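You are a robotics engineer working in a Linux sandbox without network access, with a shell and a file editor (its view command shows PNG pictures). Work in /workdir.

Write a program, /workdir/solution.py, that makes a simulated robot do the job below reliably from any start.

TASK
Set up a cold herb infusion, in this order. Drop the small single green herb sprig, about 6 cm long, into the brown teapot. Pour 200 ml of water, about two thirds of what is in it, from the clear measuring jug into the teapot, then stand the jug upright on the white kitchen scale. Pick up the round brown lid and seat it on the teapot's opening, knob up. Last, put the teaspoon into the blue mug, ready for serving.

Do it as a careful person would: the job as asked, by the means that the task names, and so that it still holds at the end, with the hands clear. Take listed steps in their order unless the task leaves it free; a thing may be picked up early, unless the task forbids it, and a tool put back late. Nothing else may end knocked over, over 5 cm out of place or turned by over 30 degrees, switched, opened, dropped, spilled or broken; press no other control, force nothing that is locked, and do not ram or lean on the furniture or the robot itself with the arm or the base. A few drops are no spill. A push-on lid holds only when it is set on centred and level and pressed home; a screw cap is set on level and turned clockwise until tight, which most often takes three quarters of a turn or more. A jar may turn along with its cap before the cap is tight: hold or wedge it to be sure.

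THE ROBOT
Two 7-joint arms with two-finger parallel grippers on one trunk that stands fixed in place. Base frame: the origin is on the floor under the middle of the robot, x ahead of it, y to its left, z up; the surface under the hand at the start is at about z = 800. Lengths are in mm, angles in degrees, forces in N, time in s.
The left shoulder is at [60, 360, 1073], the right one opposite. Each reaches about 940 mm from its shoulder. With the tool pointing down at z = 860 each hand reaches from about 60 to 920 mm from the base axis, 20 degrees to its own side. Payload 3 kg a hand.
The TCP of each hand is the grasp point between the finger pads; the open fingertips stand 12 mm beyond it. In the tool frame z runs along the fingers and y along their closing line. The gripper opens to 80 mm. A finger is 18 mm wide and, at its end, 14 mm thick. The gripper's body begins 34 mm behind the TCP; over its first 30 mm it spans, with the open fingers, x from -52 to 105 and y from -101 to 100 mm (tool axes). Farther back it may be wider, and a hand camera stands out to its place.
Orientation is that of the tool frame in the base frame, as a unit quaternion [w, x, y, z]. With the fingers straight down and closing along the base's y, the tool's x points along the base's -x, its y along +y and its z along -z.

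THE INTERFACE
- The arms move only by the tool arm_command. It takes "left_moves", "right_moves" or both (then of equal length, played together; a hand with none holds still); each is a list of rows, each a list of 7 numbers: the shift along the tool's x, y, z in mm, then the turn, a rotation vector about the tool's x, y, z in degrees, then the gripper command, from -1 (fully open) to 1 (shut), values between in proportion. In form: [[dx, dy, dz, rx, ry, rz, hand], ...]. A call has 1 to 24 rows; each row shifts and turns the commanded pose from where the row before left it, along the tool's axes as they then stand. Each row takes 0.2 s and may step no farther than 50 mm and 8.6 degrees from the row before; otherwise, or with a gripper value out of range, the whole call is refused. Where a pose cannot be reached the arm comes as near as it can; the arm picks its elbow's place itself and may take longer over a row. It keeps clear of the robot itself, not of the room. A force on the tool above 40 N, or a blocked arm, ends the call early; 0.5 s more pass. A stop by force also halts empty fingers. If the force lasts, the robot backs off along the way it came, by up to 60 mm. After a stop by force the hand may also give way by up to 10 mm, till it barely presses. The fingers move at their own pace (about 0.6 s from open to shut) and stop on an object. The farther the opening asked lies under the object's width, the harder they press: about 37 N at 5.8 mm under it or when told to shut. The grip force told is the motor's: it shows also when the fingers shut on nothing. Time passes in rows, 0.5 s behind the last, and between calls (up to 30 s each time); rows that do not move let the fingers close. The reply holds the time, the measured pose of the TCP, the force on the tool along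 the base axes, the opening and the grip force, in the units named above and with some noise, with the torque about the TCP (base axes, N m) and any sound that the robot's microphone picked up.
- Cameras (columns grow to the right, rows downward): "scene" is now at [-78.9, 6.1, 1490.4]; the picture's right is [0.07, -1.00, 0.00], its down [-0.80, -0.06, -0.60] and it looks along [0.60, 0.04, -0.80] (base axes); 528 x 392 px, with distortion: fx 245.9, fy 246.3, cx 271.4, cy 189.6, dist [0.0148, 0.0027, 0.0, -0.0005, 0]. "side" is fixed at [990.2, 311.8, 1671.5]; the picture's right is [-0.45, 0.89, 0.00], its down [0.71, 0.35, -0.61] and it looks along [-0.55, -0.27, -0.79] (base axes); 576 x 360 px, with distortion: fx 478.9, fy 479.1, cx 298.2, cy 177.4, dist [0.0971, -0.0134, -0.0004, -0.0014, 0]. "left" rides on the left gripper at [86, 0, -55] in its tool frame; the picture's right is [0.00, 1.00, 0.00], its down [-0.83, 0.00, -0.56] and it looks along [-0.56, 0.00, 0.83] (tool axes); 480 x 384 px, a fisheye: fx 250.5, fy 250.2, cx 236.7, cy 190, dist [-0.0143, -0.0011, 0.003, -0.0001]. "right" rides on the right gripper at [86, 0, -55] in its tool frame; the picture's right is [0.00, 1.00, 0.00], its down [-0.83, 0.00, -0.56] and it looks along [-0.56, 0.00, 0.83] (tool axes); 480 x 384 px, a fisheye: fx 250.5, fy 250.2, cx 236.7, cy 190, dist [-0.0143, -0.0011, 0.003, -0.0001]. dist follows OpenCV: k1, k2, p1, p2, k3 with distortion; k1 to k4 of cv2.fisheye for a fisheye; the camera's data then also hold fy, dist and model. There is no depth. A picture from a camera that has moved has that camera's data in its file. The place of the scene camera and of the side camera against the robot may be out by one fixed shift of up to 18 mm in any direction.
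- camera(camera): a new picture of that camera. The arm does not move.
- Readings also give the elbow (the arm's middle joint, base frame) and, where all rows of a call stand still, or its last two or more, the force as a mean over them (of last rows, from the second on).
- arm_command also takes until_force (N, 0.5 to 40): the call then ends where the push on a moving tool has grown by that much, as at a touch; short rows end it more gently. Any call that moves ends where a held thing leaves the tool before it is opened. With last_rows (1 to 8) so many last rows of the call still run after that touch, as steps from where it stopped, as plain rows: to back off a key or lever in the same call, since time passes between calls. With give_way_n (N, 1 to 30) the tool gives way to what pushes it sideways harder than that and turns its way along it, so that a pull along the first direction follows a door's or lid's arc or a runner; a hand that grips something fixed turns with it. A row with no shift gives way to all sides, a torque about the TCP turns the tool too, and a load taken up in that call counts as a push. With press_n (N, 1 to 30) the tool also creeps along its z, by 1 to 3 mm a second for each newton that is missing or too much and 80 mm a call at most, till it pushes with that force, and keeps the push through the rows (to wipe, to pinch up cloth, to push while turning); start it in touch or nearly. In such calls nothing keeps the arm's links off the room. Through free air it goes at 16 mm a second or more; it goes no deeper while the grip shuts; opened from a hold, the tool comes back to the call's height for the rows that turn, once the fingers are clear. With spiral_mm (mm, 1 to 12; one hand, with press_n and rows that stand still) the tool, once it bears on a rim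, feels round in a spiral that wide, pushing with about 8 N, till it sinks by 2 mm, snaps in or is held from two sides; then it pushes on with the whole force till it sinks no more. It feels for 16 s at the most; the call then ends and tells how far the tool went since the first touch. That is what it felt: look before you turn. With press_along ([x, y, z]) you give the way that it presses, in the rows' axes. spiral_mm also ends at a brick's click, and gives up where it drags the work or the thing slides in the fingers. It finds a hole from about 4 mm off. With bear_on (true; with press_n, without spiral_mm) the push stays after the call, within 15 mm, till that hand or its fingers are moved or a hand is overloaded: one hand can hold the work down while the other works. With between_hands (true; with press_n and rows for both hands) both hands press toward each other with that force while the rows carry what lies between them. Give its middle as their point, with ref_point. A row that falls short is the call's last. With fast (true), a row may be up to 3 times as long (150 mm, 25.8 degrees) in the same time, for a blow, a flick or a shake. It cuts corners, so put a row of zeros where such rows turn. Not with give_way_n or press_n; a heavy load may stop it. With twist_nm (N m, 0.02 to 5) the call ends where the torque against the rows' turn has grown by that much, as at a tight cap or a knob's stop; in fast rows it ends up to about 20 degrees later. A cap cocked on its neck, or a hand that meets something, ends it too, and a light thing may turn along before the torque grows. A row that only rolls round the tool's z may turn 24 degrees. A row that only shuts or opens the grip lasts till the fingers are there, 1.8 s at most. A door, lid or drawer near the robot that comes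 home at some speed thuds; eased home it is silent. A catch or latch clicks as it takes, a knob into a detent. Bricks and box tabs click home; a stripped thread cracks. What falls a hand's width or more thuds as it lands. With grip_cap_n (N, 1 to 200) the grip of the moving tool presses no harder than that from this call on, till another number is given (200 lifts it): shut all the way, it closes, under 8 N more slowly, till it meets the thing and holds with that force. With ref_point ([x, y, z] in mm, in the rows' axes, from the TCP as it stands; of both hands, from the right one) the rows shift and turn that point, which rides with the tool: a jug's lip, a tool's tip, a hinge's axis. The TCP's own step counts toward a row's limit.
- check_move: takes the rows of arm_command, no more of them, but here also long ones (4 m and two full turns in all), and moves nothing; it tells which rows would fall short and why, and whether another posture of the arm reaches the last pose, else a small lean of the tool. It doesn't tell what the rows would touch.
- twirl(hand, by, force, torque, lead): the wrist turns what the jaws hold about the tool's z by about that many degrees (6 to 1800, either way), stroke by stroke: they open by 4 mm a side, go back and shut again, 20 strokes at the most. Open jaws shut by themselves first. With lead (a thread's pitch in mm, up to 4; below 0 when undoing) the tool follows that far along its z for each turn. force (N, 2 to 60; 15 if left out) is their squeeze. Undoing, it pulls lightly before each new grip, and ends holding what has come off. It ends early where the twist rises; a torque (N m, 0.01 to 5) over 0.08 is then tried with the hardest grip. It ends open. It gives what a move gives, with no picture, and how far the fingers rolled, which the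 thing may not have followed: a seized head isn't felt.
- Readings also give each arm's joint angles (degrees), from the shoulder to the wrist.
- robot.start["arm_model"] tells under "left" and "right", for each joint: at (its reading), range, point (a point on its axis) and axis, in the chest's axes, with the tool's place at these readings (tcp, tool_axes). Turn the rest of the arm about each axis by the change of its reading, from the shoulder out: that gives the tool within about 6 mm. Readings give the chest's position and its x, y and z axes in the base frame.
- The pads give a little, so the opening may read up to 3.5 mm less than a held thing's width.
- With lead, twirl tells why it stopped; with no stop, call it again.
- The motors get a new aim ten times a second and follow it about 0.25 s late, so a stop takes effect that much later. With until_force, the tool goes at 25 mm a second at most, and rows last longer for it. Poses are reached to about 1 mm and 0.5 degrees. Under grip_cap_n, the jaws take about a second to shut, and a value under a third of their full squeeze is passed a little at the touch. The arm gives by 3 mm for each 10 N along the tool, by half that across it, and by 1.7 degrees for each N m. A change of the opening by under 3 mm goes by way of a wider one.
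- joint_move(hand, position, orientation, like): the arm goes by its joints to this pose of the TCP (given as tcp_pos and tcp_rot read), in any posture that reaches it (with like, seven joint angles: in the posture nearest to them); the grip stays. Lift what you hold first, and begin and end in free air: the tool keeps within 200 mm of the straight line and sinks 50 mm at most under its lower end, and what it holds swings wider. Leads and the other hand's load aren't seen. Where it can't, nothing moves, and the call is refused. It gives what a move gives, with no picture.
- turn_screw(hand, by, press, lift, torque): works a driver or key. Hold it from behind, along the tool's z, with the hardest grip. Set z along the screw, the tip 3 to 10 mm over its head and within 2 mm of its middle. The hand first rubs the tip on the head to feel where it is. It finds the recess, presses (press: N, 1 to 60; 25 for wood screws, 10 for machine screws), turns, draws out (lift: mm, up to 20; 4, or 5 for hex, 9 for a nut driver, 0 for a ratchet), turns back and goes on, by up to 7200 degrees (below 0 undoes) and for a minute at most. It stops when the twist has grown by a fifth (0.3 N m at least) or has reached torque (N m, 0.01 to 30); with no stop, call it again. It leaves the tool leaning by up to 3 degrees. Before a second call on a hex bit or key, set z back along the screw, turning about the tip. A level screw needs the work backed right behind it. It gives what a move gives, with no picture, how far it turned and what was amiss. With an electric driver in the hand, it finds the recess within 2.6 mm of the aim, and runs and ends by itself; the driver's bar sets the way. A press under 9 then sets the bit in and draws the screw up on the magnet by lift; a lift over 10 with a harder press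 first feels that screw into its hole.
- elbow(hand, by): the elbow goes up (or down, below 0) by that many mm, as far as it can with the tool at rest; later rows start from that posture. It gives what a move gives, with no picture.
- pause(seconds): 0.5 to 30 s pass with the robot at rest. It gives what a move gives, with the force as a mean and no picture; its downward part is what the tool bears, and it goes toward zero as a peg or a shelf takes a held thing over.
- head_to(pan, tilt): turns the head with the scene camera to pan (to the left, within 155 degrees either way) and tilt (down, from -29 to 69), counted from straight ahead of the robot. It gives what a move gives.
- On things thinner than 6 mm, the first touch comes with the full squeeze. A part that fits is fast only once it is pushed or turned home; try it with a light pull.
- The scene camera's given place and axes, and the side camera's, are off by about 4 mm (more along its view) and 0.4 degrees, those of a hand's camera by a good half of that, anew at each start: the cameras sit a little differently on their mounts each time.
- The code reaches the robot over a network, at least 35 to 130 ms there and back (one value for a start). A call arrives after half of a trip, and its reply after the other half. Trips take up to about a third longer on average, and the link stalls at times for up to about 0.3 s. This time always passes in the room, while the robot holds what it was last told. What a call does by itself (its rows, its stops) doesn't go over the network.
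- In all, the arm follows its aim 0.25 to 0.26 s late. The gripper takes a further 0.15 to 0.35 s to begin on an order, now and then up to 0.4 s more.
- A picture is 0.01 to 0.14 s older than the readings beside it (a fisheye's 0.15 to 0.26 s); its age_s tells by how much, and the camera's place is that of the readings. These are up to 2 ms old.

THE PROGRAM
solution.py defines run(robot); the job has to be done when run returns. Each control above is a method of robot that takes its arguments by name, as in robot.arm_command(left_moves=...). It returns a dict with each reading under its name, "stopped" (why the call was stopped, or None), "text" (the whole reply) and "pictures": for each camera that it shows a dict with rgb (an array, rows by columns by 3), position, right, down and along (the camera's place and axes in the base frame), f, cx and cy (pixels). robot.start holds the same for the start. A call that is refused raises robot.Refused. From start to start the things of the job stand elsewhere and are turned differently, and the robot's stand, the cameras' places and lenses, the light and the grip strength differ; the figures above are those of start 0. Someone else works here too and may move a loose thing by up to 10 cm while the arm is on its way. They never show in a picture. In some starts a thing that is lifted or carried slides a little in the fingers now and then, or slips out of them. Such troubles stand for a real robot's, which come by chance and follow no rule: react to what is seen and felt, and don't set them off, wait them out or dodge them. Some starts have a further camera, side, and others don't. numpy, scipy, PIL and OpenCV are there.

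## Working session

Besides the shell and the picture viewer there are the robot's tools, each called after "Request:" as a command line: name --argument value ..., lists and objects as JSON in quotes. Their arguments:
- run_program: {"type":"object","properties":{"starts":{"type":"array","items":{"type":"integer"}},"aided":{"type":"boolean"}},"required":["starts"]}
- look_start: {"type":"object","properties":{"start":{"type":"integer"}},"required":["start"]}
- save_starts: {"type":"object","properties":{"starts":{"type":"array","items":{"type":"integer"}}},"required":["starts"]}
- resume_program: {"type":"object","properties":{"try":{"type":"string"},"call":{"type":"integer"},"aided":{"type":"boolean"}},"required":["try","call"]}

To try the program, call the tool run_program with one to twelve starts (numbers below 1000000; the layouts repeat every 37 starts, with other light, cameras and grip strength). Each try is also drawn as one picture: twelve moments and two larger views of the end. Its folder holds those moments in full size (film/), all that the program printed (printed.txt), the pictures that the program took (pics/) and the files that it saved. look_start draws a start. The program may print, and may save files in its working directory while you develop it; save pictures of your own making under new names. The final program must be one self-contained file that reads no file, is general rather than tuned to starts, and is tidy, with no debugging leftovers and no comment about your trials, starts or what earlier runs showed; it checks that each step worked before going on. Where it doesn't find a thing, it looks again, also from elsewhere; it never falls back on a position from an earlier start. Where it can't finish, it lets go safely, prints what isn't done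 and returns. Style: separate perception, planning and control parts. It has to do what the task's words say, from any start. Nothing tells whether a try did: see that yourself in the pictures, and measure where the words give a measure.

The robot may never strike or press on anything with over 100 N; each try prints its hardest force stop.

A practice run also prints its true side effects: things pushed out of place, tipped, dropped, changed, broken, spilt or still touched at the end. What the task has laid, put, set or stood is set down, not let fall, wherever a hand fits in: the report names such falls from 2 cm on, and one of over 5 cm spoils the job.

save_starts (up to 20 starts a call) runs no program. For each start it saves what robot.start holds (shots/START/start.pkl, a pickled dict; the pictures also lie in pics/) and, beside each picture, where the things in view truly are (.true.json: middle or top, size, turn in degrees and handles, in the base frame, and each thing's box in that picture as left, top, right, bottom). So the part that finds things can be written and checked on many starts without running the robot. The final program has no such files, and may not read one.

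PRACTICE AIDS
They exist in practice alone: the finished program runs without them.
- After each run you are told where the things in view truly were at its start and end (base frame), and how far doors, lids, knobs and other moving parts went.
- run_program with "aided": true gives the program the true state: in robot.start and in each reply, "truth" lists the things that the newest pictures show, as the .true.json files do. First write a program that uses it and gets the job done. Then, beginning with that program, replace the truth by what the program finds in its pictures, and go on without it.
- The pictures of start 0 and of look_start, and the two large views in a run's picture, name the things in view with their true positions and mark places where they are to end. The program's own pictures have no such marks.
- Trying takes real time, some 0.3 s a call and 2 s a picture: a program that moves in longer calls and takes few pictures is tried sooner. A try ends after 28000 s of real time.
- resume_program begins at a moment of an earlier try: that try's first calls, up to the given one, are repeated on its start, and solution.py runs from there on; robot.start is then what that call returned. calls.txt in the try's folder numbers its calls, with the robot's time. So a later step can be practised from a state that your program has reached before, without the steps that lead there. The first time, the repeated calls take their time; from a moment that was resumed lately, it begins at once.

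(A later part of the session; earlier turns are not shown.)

Request:
run_program --starts '[201,202,203,204,205,206,207,208,209,210]'

```text
start 201: the program ran to its end; ended at 666 s after 385 calls; force stops 0; side effects: none; picture: runs/039_start201/film.png
truly, at the start (base frame, mm): marjoram sprig middle [450.0, 34.0, 806.0], turned 92.0 degrees; teapot middle [646.0, -50.0, 859.0], turned 0.0 degrees; measuring jug middle [581.0, 131.0, 872.0], turned 80.0 degrees; kitchen scale pan top [528.0, 350.0, 818.0], turned -90.0 degrees; teapot lid middle [439.0, -69.0, 820.0], turned -170.0 degrees; teaspoon middle [562.0, -230.0, 807.0], turned -179.0 degrees; mug middle [465.0, -339.0, 847.0], turned 21.0 degrees; lemon sign middle [794.0, 210.0, 928.0], turned -84.0 degrees; bottle cap middle [707.0, 355.0, 913.0], turned 3.0 degrees; bottle cap middle [753.0, 299.0, 913.0], turned 162.0 degrees; rose jar clasp middle [754.0, 112.0, 910.0], turned to 9.0 degrees (shut 184.0, open 9.0); rose sign middle [833.0, 123.0, 929.0], turned -90.0 degrees; bottle cap middle [747.0, 341.0, 894.0], turned 108.0 degrees; dropper cap middle [705.0, 397.0, 875.0], turned -117.0 degrees; dropper cap middle [795.0, 298.0, 875.0], turned 160.0 degrees; dropper cap middle [745.0, 380.0, 875.0], turned 73.0 degrees
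truly, at the end (base frame, mm): marjoram sprig middle [653.0, -54.0, 834.0], turned 81.0 degrees; teapot middle [646.0, -50.0, 859.0], turned 0.0 degrees; measuring jug middle [523.0, 341.0, 890.0], turned -134.0 degrees; kitchen scale pan top [528.0, 350.0, 818.0], turned -90.0 degrees; teapot lid middle [649.0, -51.0, 929.0], turned -170.0 degrees; teaspoon middle [436.0, -337.0, 867.0], turned -47.0 degrees; mug middle [465.0, -339.0, 847.0], turned 21.0 degrees; bottle cap middle [707.0, 355.0, 913.0], turned 3.0 degrees; dropper cap middle [705.0, 397.0, 875.0], turned -117.0 degrees; dropper cap middle [733.0, 423.0, 875.0], turned -134.0 degrees; kitchen scale middle [510.0, 350.0, 809.0], turned -90.0 degrees; dropper cap middle [745.0, 380.0, 875.0], turned 73.0 degrees; flour scoop middle [560.0, -505.0, 821.0], turned 174.0 degrees; bottle cap middle [747.0, 341.0, 894.0], turned 108.0 degrees; kitchen scale tare button middle [424.0, 295.0, 819.0], slid to -0.0 (shut 0.0, open 2.0); bottle cap middle [753.0, 299.0, 913.0], turned 162.0 degrees
truly, parts that move: rose jar clasp turns from 184 (shut) to 9 (open) degrees: 9 at the start, 9 to 9 on the way, 9 at the end; kitchen scale tare button slides from 0 (shut) to 2 (open) mm: -0 at the start, -0 to -0 on the way, -0 at the end; chamomile jar clasp turns from 184 (shut) to 9 (open) degrees: 9 at the start, 9 to 9 on the way, 9 at the end; lavender jar clasp turns from 184 (shut) to 9 (open) degrees: 9 at the start, 9 to 9 on the way, 9 at the end; bottle drawer slides from 0 (shut) to 310 (open) mm: 0 at the start, 0 to 0 on the way, 0 at the end; rose jar lid turns from 0 (shut) to 221 (open) degrees: 221 at the start, 221 to 221 on the way, 221 at the end; packing drawer slides from 0 (shut) to 310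 (open) mm: 0 at the start, 0 to 0 on the way, 0 at the end
Setback: the fingers missed the sprig: they shut to 0.0 mm.
Setback: the sprig is no longer in the hand.
Setback: the left arm stopped (stopped in row 23 (left hand): the force on the tool changed by as much as was asked; the commanded pose now lies on the row's line, as far along as the tool got).
The scale shows 264 g: about 196 ml have left the jug.
All four steps are done.

start 202: the program ran to its end; ended at 549 s after 322 calls; force stops 0; side effects: none; picture: runs/039_start202/film.png
truly, at the start (base frame, mm): marjoram sprig middle [350.0, 164.0, 806.0], turned -158.0 degrees; teapot middle [596.0, 0.0, 859.0], turned 0.0 degrees; measuring jug middle [547.0, 193.0, 872.0], turned -29.0 degrees; kitchen scale pan top [478.0, 400.0, 818.0], turned -90.0 degrees; teapot lid middle [385.0, -66.0, 820.0], turned -55.0 degrees; teaspoon middle [450.0, -170.0, 807.0], turned 0.0 degrees; mug middle [412.0, -239.0, 847.0], turned -4.0 degrees; lemon sign middle [744.0, 260.0, 928.0], turned -84.0 degrees; rose sign middle [783.0, 173.0, 929.0], turned -90.0 degrees; bottle cap middle [703.0, 349.0, 913.0], turned 162.0 degrees; bottle cap middle [657.0, 405.0, 913.0], turned 3.0 degrees; rose jar clasp middle [704.0, 162.0, 910.0], turned to 9.0 degrees (shut 184.0, open 9.0); bottle cap middle [697.0, 391.0, 894.0], turned 108.0 degrees; dropper cap middle [745.0, 348.0, 875.0], turned 160.0 degrees; bottle cap middle [772.0, 381.0, 913.0], turned 175.0 degrees; lavender sign middle [865.0, 337.0, 929.0], turned -84.0 degrees
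truly, at the end (base frame, mm): marjoram sprig middle [608.0, 19.0, 835.0], turned -176.0 degrees; teapot middle [597.0, -2.0, 859.0], turned 0.0 degrees; measuring jug middle [473.0, 387.0, 890.0], turned -125.0 degrees; kitchen scale pan top [478.0, 400.0, 818.0], turned -90.0 degrees; teapot lid middle [599.0, -2.0, 929.0], turned -55.0 degrees; teaspoon middle [384.0, -234.0, 865.0], turned -34.0 degrees; mug middle [412.0, -239.0, 847.0], turned -4.0 degrees; bottle cap middle [657.0, 405.0, 913.0], turned 3.0 degrees; dropper cap middle [655.0, 447.0, 875.0], turned -117.0 degrees; dropper cap middle [683.0, 473.0, 875.0], turned -134.0 degrees; bottle cap middle [703.0, 349.0, 913.0], turned 162.0 degrees; dropper cap middle [695.0, 430.0, 875.0], turned 73.0 degrees; bottle cap middle [697.0, 391.0, 894.0], turned 108.0 degrees; oil bottle middle [732.0, 448.0, 904.0], turned -161.0 degrees; oil bottle middle [657.0, 405.0, 863.0], turned 3.0 degrees; flour scoop middle [510.0, -455.0, 821.0], turned 174.0 degrees
truly, parts that move: rose jar clasp turns from 184 (shut) to 9 (open) degrees: 9 at the start, 9 to 9 on the way, 9 at the end; kitchen scale tare button slides from 0 (shut) to 2 (open) mm: -0 at the start, -0 to -0 on the way, -0 at the end; chamomile jar clasp turns from 184 (shut) to 9 (open) degrees: 9 at the start, 9 to 9 on the way, 9 at the end; rose jar lid turns from 0 (shut) to 221 (open) degrees: 221 at the start, 221 to 221 on the way, 221 at the end; bottle stopper turns from 0 (shut) to 115 (open) degrees: 0 at the start, 0 to 0 on the way, 0 at the end; wire lever turns from 34 (shut) to 0 (open) degrees: 0 at the start, 0 to 0 on the way, 0 at the end; bottle drawer slides from 0 (shut) to 310 (open) mm: 0 at the start, 0 to 0 on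 the way, 0 at the end; packing drawer slides from 0 (shut) to 310 (open) mm: 0 at the start, 0 to 0 on the way, 0 at the end
The scale shows 252 g: about 208 ml have left the jug.
All four steps are done.

start 203: the program ran to its end; ended at 479 s after 275 calls; force stops 0; side effects: none; picture: runs/039_start203/film.png
truly, at the start (base frame, mm): marjoram sprig middle [443.0, 138.0, 806.0], turned -26.0 degrees; teapot middle [646.0, 0.0, 859.0], turned 0.0 degrees; measuring jug middle [560.0, 195.0, 872.0], turned -90.0 degrees; kitchen scale pan top [528.0, 400.0, 818.0], turned -90.0 degrees; teapot lid middle [435.0, -108.0, 820.0], turned 129.0 degrees; teaspoon middle [455.0, -319.0, 807.0], turned 128.0 degrees; mug middle [620.0, -160.0, 847.0], turned -135.0 degrees; lemon sign middle [794.0, 260.0, 928.0], turned -84.0 degrees; rose sign middle [833.0, 172.0, 929.0], turned -90.0 degrees; rose jar clasp middle [754.0, 162.0, 910.0], turned to 9.0 degrees (shut 184.0, open 9.0); bottle cap middle [753.0, 349.0, 913.0], turned 162.0 degrees; bottle cap middle [708.0, 405.0, 913.0], turned 3.0 degrees; dropper cap middle [795.0, 348.0, 875.0], turned 160.0 degrees; bottle cap middle [747.0, 391.0, 894.0], turned 108.0 degrees; bottle cap middle [822.0, 381.0, 913.0], turned 175.0 degrees; chamomile jar clasp middle [921.0, 88.0, 994.0], turned to 9.0 degrees (shut 184.0, open 9.0)
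truly, at the end (base frame, mm): marjoram sprig middle [658.0, 31.0, 834.0], turned -38.0 degrees; teapot middle [646.0, 0.0, 859.0], turned 0.0 degrees; measuring jug middle [525.0, 388.0, 890.0], turned -124.0 degrees; kitchen scale pan top [528.0, 400.0, 818.0], turned -90.0 degrees; teapot lid middle [650.0, 1.0, 929.0], turned 130.0 degrees; teaspoon middle [637.0, -135.0, 866.0], turned -121.0 degrees; mug middle [620.0, -160.0, 847.0], turned -135.0 degrees; bottle cap middle [708.0, 405.0, 913.0], turned 3.0 degrees; dropper cap middle [705.0, 447.0, 875.0], turned -117.0 degrees; kitchen scale middle [510.0, 400.0, 809.0], turned -90.0 degrees; flour scoop middle [560.0, -455.0, 821.0], turned 174.0 degrees; dropper cap middle [733.0, 472.0, 875.0], turned -134.0 degrees; kitchen scale tare button middle [424.0, 345.0, 819.0], slid to -0.0 (shut 0.0, open 2.0); bottle cap middle [753.0, 349.0, 913.0], turned 162.0 degrees; dropper cap middle [745.0, 430.0, 875.0], turned 73.0 degrees; bottle cap middle [747.0, 391.0, 894.0], turned 108.0 degrees
truly, parts that move: rose jar clasp turns from 184 (shut) to 9 (open) degrees: 9 at the start, 9 to 9 on the way, 9 at the end; chamomile jar clasp turns from 184 (shut) to 9 (open) degrees: 9 at the start, 9 to 9 on the way, 9 at the end; kitchen scale tare button slides from 0 (shut) to 2 (open) mm: -0 at the start, -0 to -0 on the way, -0 at the end; rose jar lid turns from 0 (shut) to 221 (open) degrees: 221 at the start, 221 to 221 on the way, 221 at the end; bottle drawer slides from 0 (shut) to 310 (open) mm: 0 at the start, 0 to 0 on the way, 0 at the end; packing drawer slides from 0 (shut) to 310 (open) mm: 0 at the start, 0 to 0 on the way, 0 at the end
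The scale shows 261 g: about 199 ml have left the jug.
All four steps are done.

start 204: the program ran to its end; ended at 576 s after 323 calls; force stops 0; side effects: none; picture: runs/039_start204/film.png
truly, at the start (base frame, mm): marjoram sprig middle [407.0, 137.0, 806.0], turned -85.0 degrees; teapot middle [646.0, 0.0, 859.0], turned 0.0 degrees; measuring jug middle [617.0, 181.0, 872.0], turned -78.0 degrees; kitchen scale pan top [528.0, 400.0, 818.0], turned -90.0 degrees; teapot lid middle [451.0, 7.0, 820.0], turned 15.0 degrees; teaspoon middle [660.0, -233.0, 807.0], turned 94.0 degrees; mug middle [486.0, -282.0, 847.0], turned -88.0 degrees; lemon sign middle [794.0, 260.0, 928.0], turned -84.0 degrees; kitchen scale tare button middle [424.0, 345.0, 819.0], slid to -0.0 (shut 0.0, open 2.0); bottle cap middle [708.0, 405.0, 913.0], turned 3.0 degrees; rose jar clasp middle [754.0, 162.0, 910.0], turned to 9.0 degrees (shut 184.0, open 9.0); ramekin middle [760.0, -250.0, 823.0], turned -90.0 degrees; bottle cap middle [753.0, 349.0, 913.0], turned 162.0 degrees; bottle cap middle [900.0, -320.0, 906.0], turned -90.0 degrees; kitchen scale middle [510.0, 400.0, 809.0], turned -90.0 degrees; rose sign middle [833.0, 172.0, 929.0], turned -90.0 degrees
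truly, at the end (base frame, mm): marjoram sprig middle [672.0, 11.0, 834.0], turned 52.0 degrees; teapot middle [646.0, 0.0, 859.0], turned 0.0 degrees; measuring jug middle [521.0, 387.0, 890.0], turned -135.0 degrees; kitchen scale pan top [528.0, 400.0, 818.0], turned -90.0 degrees; teapot lid middle [648.0, 0.0, 929.0], turned 15.0 degrees; teaspoon middle [481.0, -249.0, 868.0], turned -74.0 degrees; mug middle [486.0, -282.0, 847.0], turned -88.0 degrees; bottle cap middle [708.0, 405.0, 913.0], turned 3.0 degrees; dropper cap middle [705.0, 447.0, 875.0], turned -117.0 degrees; kitchen scale middle [510.0, 400.0, 809.0], turned -90.0 degrees; flour scoop middle [560.0, -455.0, 821.0], turned 174.0 degrees; dropper cap middle [733.0, 472.0, 875.0], turned -134.0 degrees; kitchen scale tare button middle [424.0, 345.0, 819.0], slid to -0.0 (shut 0.0, open 2.0); bottle cap middle [753.0, 349.0, 913.0], turned 162.0 degrees; dropper cap middle [745.0, 430.0, 875.0], turned 73.0 degrees; bottle cap middle [747.0, 391.0, 894.0], turned 108.0 degrees
truly, parts that move: kitchen scale tare button slides from 0 (shut) to 2 (open) mm: -0 at the start, -0 to -0 on the way, -0 at the end; rose jar clasp turns from 184 (shut) to 9 (open) degrees: 9 at the start, 9 to 9 on the way, 9 at the end; chamomile jar clasp turns from 184 (shut) to 9 (open) degrees: 9 at the start, 9 to 9 on the way, 9 at the end; rose jar lid turns from 0 (shut) to 221 (open) degrees: 221 at the start, 221 to 221 on the way, 221 at the end; bottle drawer slides from 0 (shut) to 310 (open) mm: 0 at the start, 0 to 0 on the way, 0 at the end; packing drawer slides from 0 (shut) to 310 (open) mm: 0 at the start, 0 to 0 on the way, 0 at the end; wire lever turns from 34 (shut) to 0 (open) degrees: 0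 at the start, 0 to 0 on the way, 0 at the end; bottle stopper turns from 0 (shut) to 115 (open) degrees: 0 at the start, 0 to 0 on the way, 0 at the end
The scale shows 267 g: about 193 ml have left the jug.
All four steps are done.

start 205: the program ran to its end; ended at 572 s after 326 calls; force stops 0; side effects: none; picture: runs/039_start205/film.png
truly, at the start (base frame, mm): marjoram sprig middle [433.0, 101.0, 806.0], turned 54.0 degrees; teapot middle [646.0, -50.0, 859.0], turned 0.0 degrees; measuring jug middle [625.0, 146.0, 872.0], turned 168.0 degrees; kitchen scale pan top [528.0, 350.0, 818.0], turned -90.0 degrees; teapot lid middle [434.0, -44.0, 820.0], turned -92.0 degrees; teaspoon middle [407.0, -337.0, 807.0], turned 67.0 degrees; mug middle [527.0, -307.0, 847.0], turned -171.0 degrees; lemon sign middle [794.0, 210.0, 928.0], turned -84.0 degrees; rose sign middle [833.0, 122.0, 929.0], turned -90.0 degrees; rose jar clasp middle [754.0, 112.0, 910.0], turned to 9.0 degrees (shut 184.0, open 9.0); bottle cap middle [753.0, 299.0, 913.0], turned 162.0 degrees; bottle cap middle [707.0, 355.0, 913.0], turned 3.0 degrees; bottle cap middle [747.0, 341.0, 894.0], turned 108.0 degrees; dropper cap middle [795.0, 298.0, 875.0], turned 160.0 degrees; bottle cap middle [822.0, 331.0, 913.0], turned 175.0 degrees; dropper cap middle [705.0, 397.0, 875.0], turned -117.0 degrees
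truly, at the end (base frame, mm): marjoram sprig middle [681.0, -46.0, 833.0], turned 135.0 degrees; teapot middle [646.0, -50.0, 859.0], turned 0.0 degrees; measuring jug middle [525.0, 334.0, 890.0], turned -121.0 degrees; kitchen scale pan top [528.0, 350.0, 818.0], turned -90.0 degrees; teapot lid middle [649.0, -51.0, 929.0], turned -92.0 degrees; teaspoon middle [548.0, -289.0, 867.0], turned -104.0 degrees; mug middle [527.0, -307.0, 847.0], turned -171.0 degrees; bottle cap middle [707.0, 355.0, 913.0], turned 3.0 degrees; dropper cap middle [705.0, 397.0, 875.0], turned -117.0 degrees; dropper cap middle [733.0, 422.0, 875.0], turned -134.0 degrees; kitchen scale middle [510.0, 350.0, 809.0], turned -90.0 degrees; dropper cap middle [745.0, 380.0, 875.0], turned 73.0 degrees; flour scoop middle [560.0, -505.0, 821.0], turned 174.0 degrees; bottle cap middle [747.0, 341.0, 894.0], turned 108.0 degrees; kitchen scale tare button middle [424.0, 295.0, 819.0], slid to -0.0 (shut 0.0, open 2.0); bottle cap middle [753.0, 299.0, 913.0], turned 162.0 degrees
truly, parts that move: rose jar clasp turns from 184 (shut) to 9 (open) degrees: 9 at the start, 9 to 9 on the way, 9 at the end; kitchen scale tare button slides from 0 (shut) to 2 (open) mm: -0 at the start, -0 to -0 on the way, -0 at the end; chamomile jar clasp turns from 184 (shut) to 9 (open) degrees: 9 at the start, 9 to 9 on the way, 9 at the end; lavender jar clasp turns from 184 (shut) to 9 (open) degrees: 9 at the start, 9 to 9 on the way, 9 at the end; bottle drawer slides from 0 (shut) to 310 (open) mm: 0 at the start, 0 to 0 on the way, 0 at the end; rose jar lid turns from 0 (shut) to 221 (open) degrees: 221 at the start, 221 to 221 on the way, 221 at the end; packing drawer slides from 0 (shut) to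 310 (open) mm: 0 at the start, 0 to 0 on the way, 0 at the end
Setback: the fingers missed the sprig: they shut to 0.0 mm.
The scale shows 268 g: about 192 ml have left the jug.
All four steps are done.

start 206: the program ran to its end; ended at 463 s after 275 calls; force stops 0; side effects: none; picture: runs/039_start206/film.png
truly, at the start (base frame, mm): marjoram sprig middle [388.0, 62.0, 806.0], turned 74.0 degrees; teapot middle [555.0, -5.0, 859.0], turned -78.0 degrees; measuring jug middle [392.0, 228.0, 872.0], turned 7.0 degrees; kitchen scale pan top [478.0, 400.0, 818.0], turned -90.0 degrees; teapot lid middle [374.0, -83.0, 820.0], turned 53.0 degrees; teaspoon middle [387.0, -189.0, 807.0], turned -169.0 degrees; mug middle [564.0, -279.0, 847.0], turned 90.0 degrees; lemon sign middle [744.0, 260.0, 928.0], turned -84.0 degrees; bottle cap middle [658.0, 405.0, 913.0], turned 3.0 degrees; bottle cap middle [703.0, 349.0, 913.0], turned 162.0 degrees; bottle cap middle [697.0, 391.0, 894.0], turned 108.0 degrees; dropper cap middle [655.0, 447.0, 875.0], turned -117.0 degrees; rose sign middle [783.0, 172.0, 929.0], turned -90.0 degrees; dropper cap middle [695.0, 430.0, 875.0], turned 73.0 degrees; dropper cap middle [745.0, 348.0, 875.0], turned 160.0 degrees; bottle cap middle [772.0, 381.0, 913.0], turned 175.0 degrees
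truly, at the end (base frame, mm): marjoram sprig middle [576.0, -7.0, 834.0], turned -65.0 degrees; teapot middle [555.0, -5.0, 859.0], turned -79.0 degrees; measuring jug middle [473.0, 389.0, 890.0], turned -134.0 degrees; kitchen scale pan top [478.0, 400.0, 818.0], turned -90.0 degrees; teapot lid middle [555.0, -11.0, 929.0], turned 53.0 degrees; teaspoon middle [570.0, -285.0, 866.0], turned -137.0 degrees; mug middle [564.0, -279.0, 847.0], turned 90.0 degrees; bottle cap middle [658.0, 405.0, 913.0], turned 3.0 degrees; dropper cap middle [655.0, 447.0, 875.0], turned -117.0 degrees; dropper cap middle [683.0, 472.0, 875.0], turned -134.0 degrees; bottle cap middle [703.0, 349.0, 913.0], turned 162.0 degrees; dropper cap middle [695.0, 430.0, 875.0], turned 73.0 degrees; bottle cap middle [697.0, 391.0, 894.0], turned 108.0 degrees; oil bottle middle [732.0, 447.0, 904.0], turned -161.0 degrees; oil bottle middle [658.0, 405.0, 863.0], turned 3.0 degrees; flour scoop middle [510.0, -455.0, 821.0], turned 174.0 degrees
truly, parts that move: rose jar clasp turns from 184 (shut) to 9 (open) degrees: 9 at the start, 9 to 9 on the way, 9 at the end; kitchen scale tare button slides from 0 (shut) to 2 (open) mm: -0 at the start, -0 to -0 on the way, -0 at the end; chamomile jar clasp turns from 184 (shut) to 9 (open) degrees: 9 at the start, 9 to 9 on the way, 9 at the end; rose jar lid turns from 0 (shut) to 221 (open) degrees: 221 at the start, 221 to 221 on the way, 221 at the end; bottle stopper turns from 0 (shut) to 115 (open) degrees: 0 at the start, 0 to 0 on the way, 0 at the end; wire lever turns from 34 (shut) to 0 (open) degrees: 0 at the start, 0 to 0 on the way, 0 at the end; bottle drawer slides from 0 (shut) to 310 (open) mm: 0 at the start, 0 to 0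 on the way, 0 at the end; packing drawer slides from 0 (shut) to 310 (open) mm: 0 at the start, 0 to 0 on the way, 0 at the end
The scale shows 260 g: about 200 ml have left the jug.
All four steps are done.

start 207: the program ran to its end; ended at 538 s after 313 calls; force stops 0; side effects: none; picture: runs/039_start207/film.png
truly, at the start (base frame, mm): marjoram sprig middle [403.0, 232.0, 806.0], turned 35.0 degrees; teapot middle [646.0, 0.0, 859.0], turned 0.0 degrees; measuring jug middle [611.0, 183.0, 872.0], turned -22.0 degrees; kitchen scale pan top [528.0, 400.0, 818.0], turned -90.0 degrees; teapot lid middle [435.0, -17.0, 820.0], turned 145.0 degrees; teaspoon middle [426.0, -162.0, 807.0], turned -75.0 degrees; mug middle [554.0, -306.0, 847.0], turned -121.0 degrees; lemon sign middle [794.0, 260.0, 928.0], turned -84.0 degrees; rose jar clasp middle [754.0, 162.0, 910.0], turned to 9.0 degrees (shut 184.0, open 9.0); bottle cap middle [708.0, 405.0, 913.0], turned 3.0 degrees; bottle cap middle [753.0, 349.0, 913.0], turned 162.0 degrees; rose sign middle [833.0, 172.0, 929.0], turned -90.0 degrees; ramekin middle [760.0, -250.0, 823.0], turned -90.0 degrees; bottle cap middle [747.0, 391.0, 894.0], turned 108.0 degrees; bottle cap middle [900.0, -320.0, 906.0], turned -90.0 degrees; dropper cap middle [705.0, 447.0, 875.0], turned -117.0 degrees
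truly, at the end (base frame, mm): marjoram sprig middle [649.0, 9.0, 833.0], turned -56.0 degrees; teapot middle [646.0, 0.0, 859.0], turned 1.0 degrees; measuring jug middle [524.0, 390.0, 890.0], turned -117.0 degrees; kitchen scale pan top [528.0, 400.0, 818.0], turned -90.0 degrees; teapot lid middle [649.0, -1.0, 929.0], turned 138.0 degrees; teaspoon middle [559.0, -280.0, 866.0], turned -75.0 degrees; mug middle [554.0, -306.0, 847.0], turned -121.0 degrees; bottle cap middle [708.0, 405.0, 913.0], turned 3.0 degrees; dropper cap middle [705.0, 447.0, 875.0], turned -117.0 degrees; kitchen scale middle [510.0, 400.0, 809.0], turned -90.0 degrees; flour scoop middle [560.0, -455.0, 821.0], turned 174.0 degrees; dropper cap middle [733.0, 472.0, 875.0], turned -134.0 degrees; kitchen scale tare button middle [424.0, 345.0, 819.0], slid to -0.0 (shut 0.0, open 2.0); bottle cap middle [753.0, 349.0, 913.0], turned 162.0 degrees; dropper cap middle [745.0, 430.0, 875.0], turned 73.0 degrees; bottle cap middle [747.0, 391.0, 894.0], turned 108.0 degrees
truly, parts that move: rose jar clasp turns from 184 (shut) to 9 (open) degrees: 9 at the start, 9 to 9 on the way, 9 at the end; kitchen scale tare button slides from 0 (shut) to 2 (open) mm: -0 at the start, -0 to -0 on the way, -0 at the end; chamomile jar clasp turns from 184 (shut) to 9 (open) degrees: 9 at the start, 9 to 9 on the way, 9 at the end; rose jar lid turns from 0 (shut) to 221 (open) degrees: 221 at the start, 221 to 221 on the way, 221 at the end; bottle drawer slides from 0 (shut) to 310 (open) mm: 0 at the start, 0 to 0 on the way, 0 at the end; packing drawer slides from 0 (shut) to 310 (open) mm: 0 at the start, 0 to 0 on the way, 0 at the end
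The scale shows 268 g: about 192 ml have left the jug.
Setback: the lid is 68 mm from where it was.
All four steps are done.

start 208: the program ran to its end; ended at 550 s after 319 calls; force stops 0; side effects: none; picture: runs/039_start208/film.png
truly, at the start (base frame, mm): marjoram sprig middle [391.0, 110.0, 806.0], turned -63.0 degrees; teapot middle [646.0, 0.0, 859.0], turned 0.0 degrees; measuring jug middle [578.0, 189.0, 872.0], turned -74.0 degrees; kitchen scale pan top [528.0, 400.0, 818.0], turned -90.0 degrees; teapot lid middle [412.0, 9.0, 820.0], turned 80.0 degrees; teaspoon middle [440.0, -318.0, 807.0], turned -68.0 degrees; mug middle [567.0, -293.0, 847.0], turned -143.0 degrees; lemon sign middle [794.0, 260.0, 928.0], turned -84.0 degrees; rose jar clasp middle [754.0, 162.0, 910.0], turned to 9.0 degrees (shut 184.0, open 9.0); bottle cap middle [753.0, 349.0, 913.0], turned 162.0 degrees; bottle cap middle [708.0, 405.0, 913.0], turned 3.0 degrees; rose sign middle [833.0, 172.0, 929.0], turned -90.0 degrees; bottle cap middle [747.0, 391.0, 894.0], turned 108.0 degrees; kitchen scale tare button middle [424.0, 345.0, 819.0], slid to -0.0 (shut 0.0, open 2.0); dropper cap middle [705.0, 447.0, 875.0], turned -117.0 degrees; dropper cap middle [795.0, 348.0, 875.0], turned 160.0 degrees
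truly, at the end (base frame, mm): marjoram sprig middle [647.0, 3.0, 834.0], turned -59.0 degrees; teapot middle [646.0, 0.0, 859.0], turned 0.0 degrees; measuring jug middle [526.0, 384.0, 890.0], turned -124.0 degrees; kitchen scale pan top [528.0, 400.0, 818.0], turned -90.0 degrees; teapot lid middle [650.0, 0.0, 929.0], turned 79.0 degrees; teaspoon middle [574.0, -273.0, 865.0], turned -76.0 degrees; mug middle [567.0, -293.0, 847.0], turned -143.0 degrees; bottle cap middle [708.0, 405.0, 913.0], turned 3.0 degrees; dropper cap middle [705.0, 447.0, 875.0], turned -117.0 degrees; kitchen scale middle [510.0, 400.0, 809.0], turned -90.0 degrees; flour scoop middle [560.0, -455.0, 821.0], turned 174.0 degrees; dropper cap middle [733.0, 472.0, 875.0], turned -134.0 degrees; kitchen scale tare button middle [424.0, 345.0, 819.0], slid to -0.0 (shut 0.0, open 2.0); dropper cap middle [745.0, 430.0, 875.0], turned 73.0 degrees; bottle cap middle [753.0, 349.0, 913.0], turned 162.0 degrees; bottle cap middle [747.0, 391.0, 894.0], turned 108.0 degrees
truly, parts that move: rose jar clasp turns from 184 (shut) to 9 (open) degrees: 9 at the start, 9 to 9 on the way, 9 at the end; kitchen scale tare button slides from 0 (shut) to 2 (open) mm: -0 at the start, -0 to -0 on the way, -0 at the end; chamomile jar clasp turns from 184 (shut) to 9 (open) degrees: 9 at the start, 9 to 9 on the way, 9 at the end; rose jar lid turns from 0 (shut) to 221 (open) degrees: 221 at the start, 221 to 221 on the way, 221 at the end; bottle drawer slides from 0 (shut) to 310 (open) mm: 0 at the start, 0 to 0 on the way, 0 at the end; packing drawer slides from 0 (shut) to 310 (open) mm: 0 at the start, 0 to 0 on the way, 0 at the end
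The scale shows 266 g: about 194 ml have left the jug.
Setback: the spoon is no longer in the hand.
All four steps are done.

start 209: the program ran to its end; ended at 621 s after 368 calls; force stops 0; side effects: none; picture: runs/039_start209/film.png
truly, at the start (base frame, mm): marjoram sprig middle [401.0, 188.0, 806.0], turned -56.0 degrees; teapot middle [646.0, 0.0, 859.0], turned 0.0 degrees; measuring jug middle [631.0, 187.0, 872.0], turned 35.0 degrees; kitchen scale pan top [528.0, 400.0, 818.0], turned -90.0 degrees; teapot lid middle [438.0, -80.0, 820.0], turned 64.0 degrees; teaspoon middle [634.0, -211.0, 807.0], turned 156.0 degrees; mug middle [558.0, -334.0, 847.0], turned -1.0 degrees; lemon sign middle [794.0, 260.0, 928.0], turned -84.0 degrees; rose jar clasp middle [754.0, 162.0, 910.0], turned to 9.0 degrees (shut 184.0, open 9.0); bottle cap middle [708.0, 405.0, 913.0], turned 3.0 degrees; bottle cap middle [753.0, 349.0, 913.0], turned 162.0 degrees; rose sign middle [833.0, 172.0, 929.0], turned -90.0 degrees; bottle cap middle [747.0, 391.0, 894.0], turned 108.0 degrees; kitchen scale tare button middle [424.0, 345.0, 819.0], slid to -0.0 (shut 0.0, open 2.0); dropper cap middle [705.0, 447.0, 875.0], turned -117.0 degrees; dropper cap middle [795.0, 348.0, 875.0], turned 160.0 degrees
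truly, at the end (base frame, mm): marjoram sprig middle [642.0, 9.0, 834.0], turned -48.0 degrees; teapot middle [646.0, 0.0, 859.0], turned 0.0 degrees; measuring jug middle [525.0, 386.0, 890.0], turned -122.0 degrees; kitchen scale pan top [528.0, 400.0, 818.0], turned -90.0 degrees; teapot lid middle [651.0, -3.0, 929.0], turned 63.0 degrees; teaspoon middle [529.0, -328.0, 866.0], turned -28.0 degrees; mug middle [558.0, -334.0, 847.0], turned -1.0 degrees; bottle cap middle [708.0, 405.0, 913.0], turned 3.0 degrees; dropper cap middle [705.0, 447.0, 875.0], turned -117.0 degrees; kitchen scale middle [510.0, 400.0, 809.0], turned -90.0 degrees; flour scoop middle [560.0, -455.0, 821.0], turned 174.0 degrees; dropper cap middle [733.0, 472.0, 875.0], turned -134.0 degrees; kitchen scale tare button middle [424.0, 345.0, 819.0], slid to -0.0 (shut 0.0, open 2.0); bottle cap middle [753.0, 349.0, 913.0], turned 162.0 degrees; dropper cap middle [745.0, 430.0, 875.0], turned 73.0 degrees; bottle cap middle [747.0, 391.0, 894.0], turned 108.0 degrees
truly, parts that move: rose jar clasp turns from 184 (shut) to 9 (open) degrees: 9 at the start, 9 to 9 on the way, 9 at the end; kitchen scale tare button slides from 0 (shut) to 2 (open) mm: -0 at the start, -0 to -0 on the way, -0 at the end; chamomile jar clasp turns from 184 (shut) to 9 (open) degrees: 9 at the start, 9 to 9 on the way, 9 at the end; rose jar lid turns from 0 (shut) to 221 (open) degrees: 221 at the start, 221 to 221 on the way, 221 at the end; bottle drawer slides from 0 (shut) to 310 (open) mm: 0 at the start, 0 to 0 on the way, 0 at the end; packing drawer slides from 0 (shut) to 310 (open) mm: 0 at the start, 0 to 0 on the way, 0 at the end
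The scale shows 262 g: about 198 ml have left the jug.
Setback: the fingers missed the lid: they shut to 0.0 mm.
All four steps are done.

start 210: the program ran to its end; ended at 491 s after 276 calls; force stops 0; side effects: none; picture: runs/039_start210/film.png
truly, at the start (base frame, mm): marjoram sprig middle [438.0, 220.0, 806.0], turned 28.0 degrees; teapot middle [646.0, 0.0, 859.0], turned 0.0 degrees; measuring jug middle [560.0, 195.0, 872.0], turned -90.0 degrees; kitchen scale pan top [528.0, 400.0, 818.0], turned -90.0 degrees; teapot lid middle [424.0, 7.0, 820.0], turned -100.0 degrees; teaspoon middle [568.0, -202.0, 807.0], turned 131.0 degrees; mug middle [587.0, -336.0, 847.0], turned -169.0 degrees; lemon sign middle [794.0, 260.0, 928.0], turned -84.0 degrees; rose jar clasp middle [754.0, 162.0, 910.0], turned to 9.0 degrees (shut 184.0, open 9.0); bottle cap middle [708.0, 405.0, 913.0], turned 3.0 degrees
truly, at the end (base frame, mm): marjoram sprig middle [647.0, 22.0, 834.0], turned 2.0 degrees; teapot middle [647.0, -1.0, 859.0], turned -1.0 degrees; measuring jug middle [521.0, 383.0, 890.0], turned -124.0 degrees; kitchen scale pan top [528.0, 400.0, 818.0], turned -90.0 degrees; teapot lid middle [648.0, -2.0, 929.0], turned -116.0 degrees; teaspoon middle [606.0, -320.0, 866.0], turned -88.0 degrees; mug middle [587.0, -336.0, 847.0], turned -169.0 degrees; bottle cap middle [708.0, 405.0, 913.0], turned 3.0 degrees; dropper cap middle [705.0, 447.0, 875.0], turned -117.0 degrees; kitchen scale middle [510.0, 400.0, 809.0], turned -90.0 degrees; flour scoop middle [560.0, -455.0, 821.0], turned 174.0 degrees; dropper cap middle [733.0, 472.0, 875.0], turned -134.0 degrees; kitchen scale tare button middle [424.0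, 345.0, 819.0], slid to -0.0 (shut 0.0, open 2.0); bottle cap middle [753.0, 349.0, 913.0], turned 162.0 degrees; dropper cap middle [745.0, 430.0, 875.0], turned 73.0 degrees; bottle cap middle [747.0, 391.0, 894.0], turned 108.0 degrees
truly, parts that move: rose jar clasp turns from 184 (shut) to 9 (open) degrees: 9 at the start, 9 to 9 on the way, 9 at the end; kitchen scale tare button slides from 0 (shut) to 2 (open) mm: -0 at the start, -0 to -0 on the way, -0 at the end; chamomile jar clasp turns from 184 (shut) to 9 (open) degrees: 9 at the start, 9 to 9 on the way, 9 at the end; rose jar lid turns from 0 (shut) to 221 (open) degrees: 221 at the start, 221 to 221 on the way, 221 at the end; bottle drawer slides from 0 (shut) to 310 (open) mm: 0 at the start, 0 to 0 on the way, 0 at the end; packing drawer slides from 0 (shut) to 310 (open) mm: 0 at the start, 0 to 0 on the way, 0 at the end
The scale shows 260 g: about 200 ml have left the jug.
All four steps are done.
```

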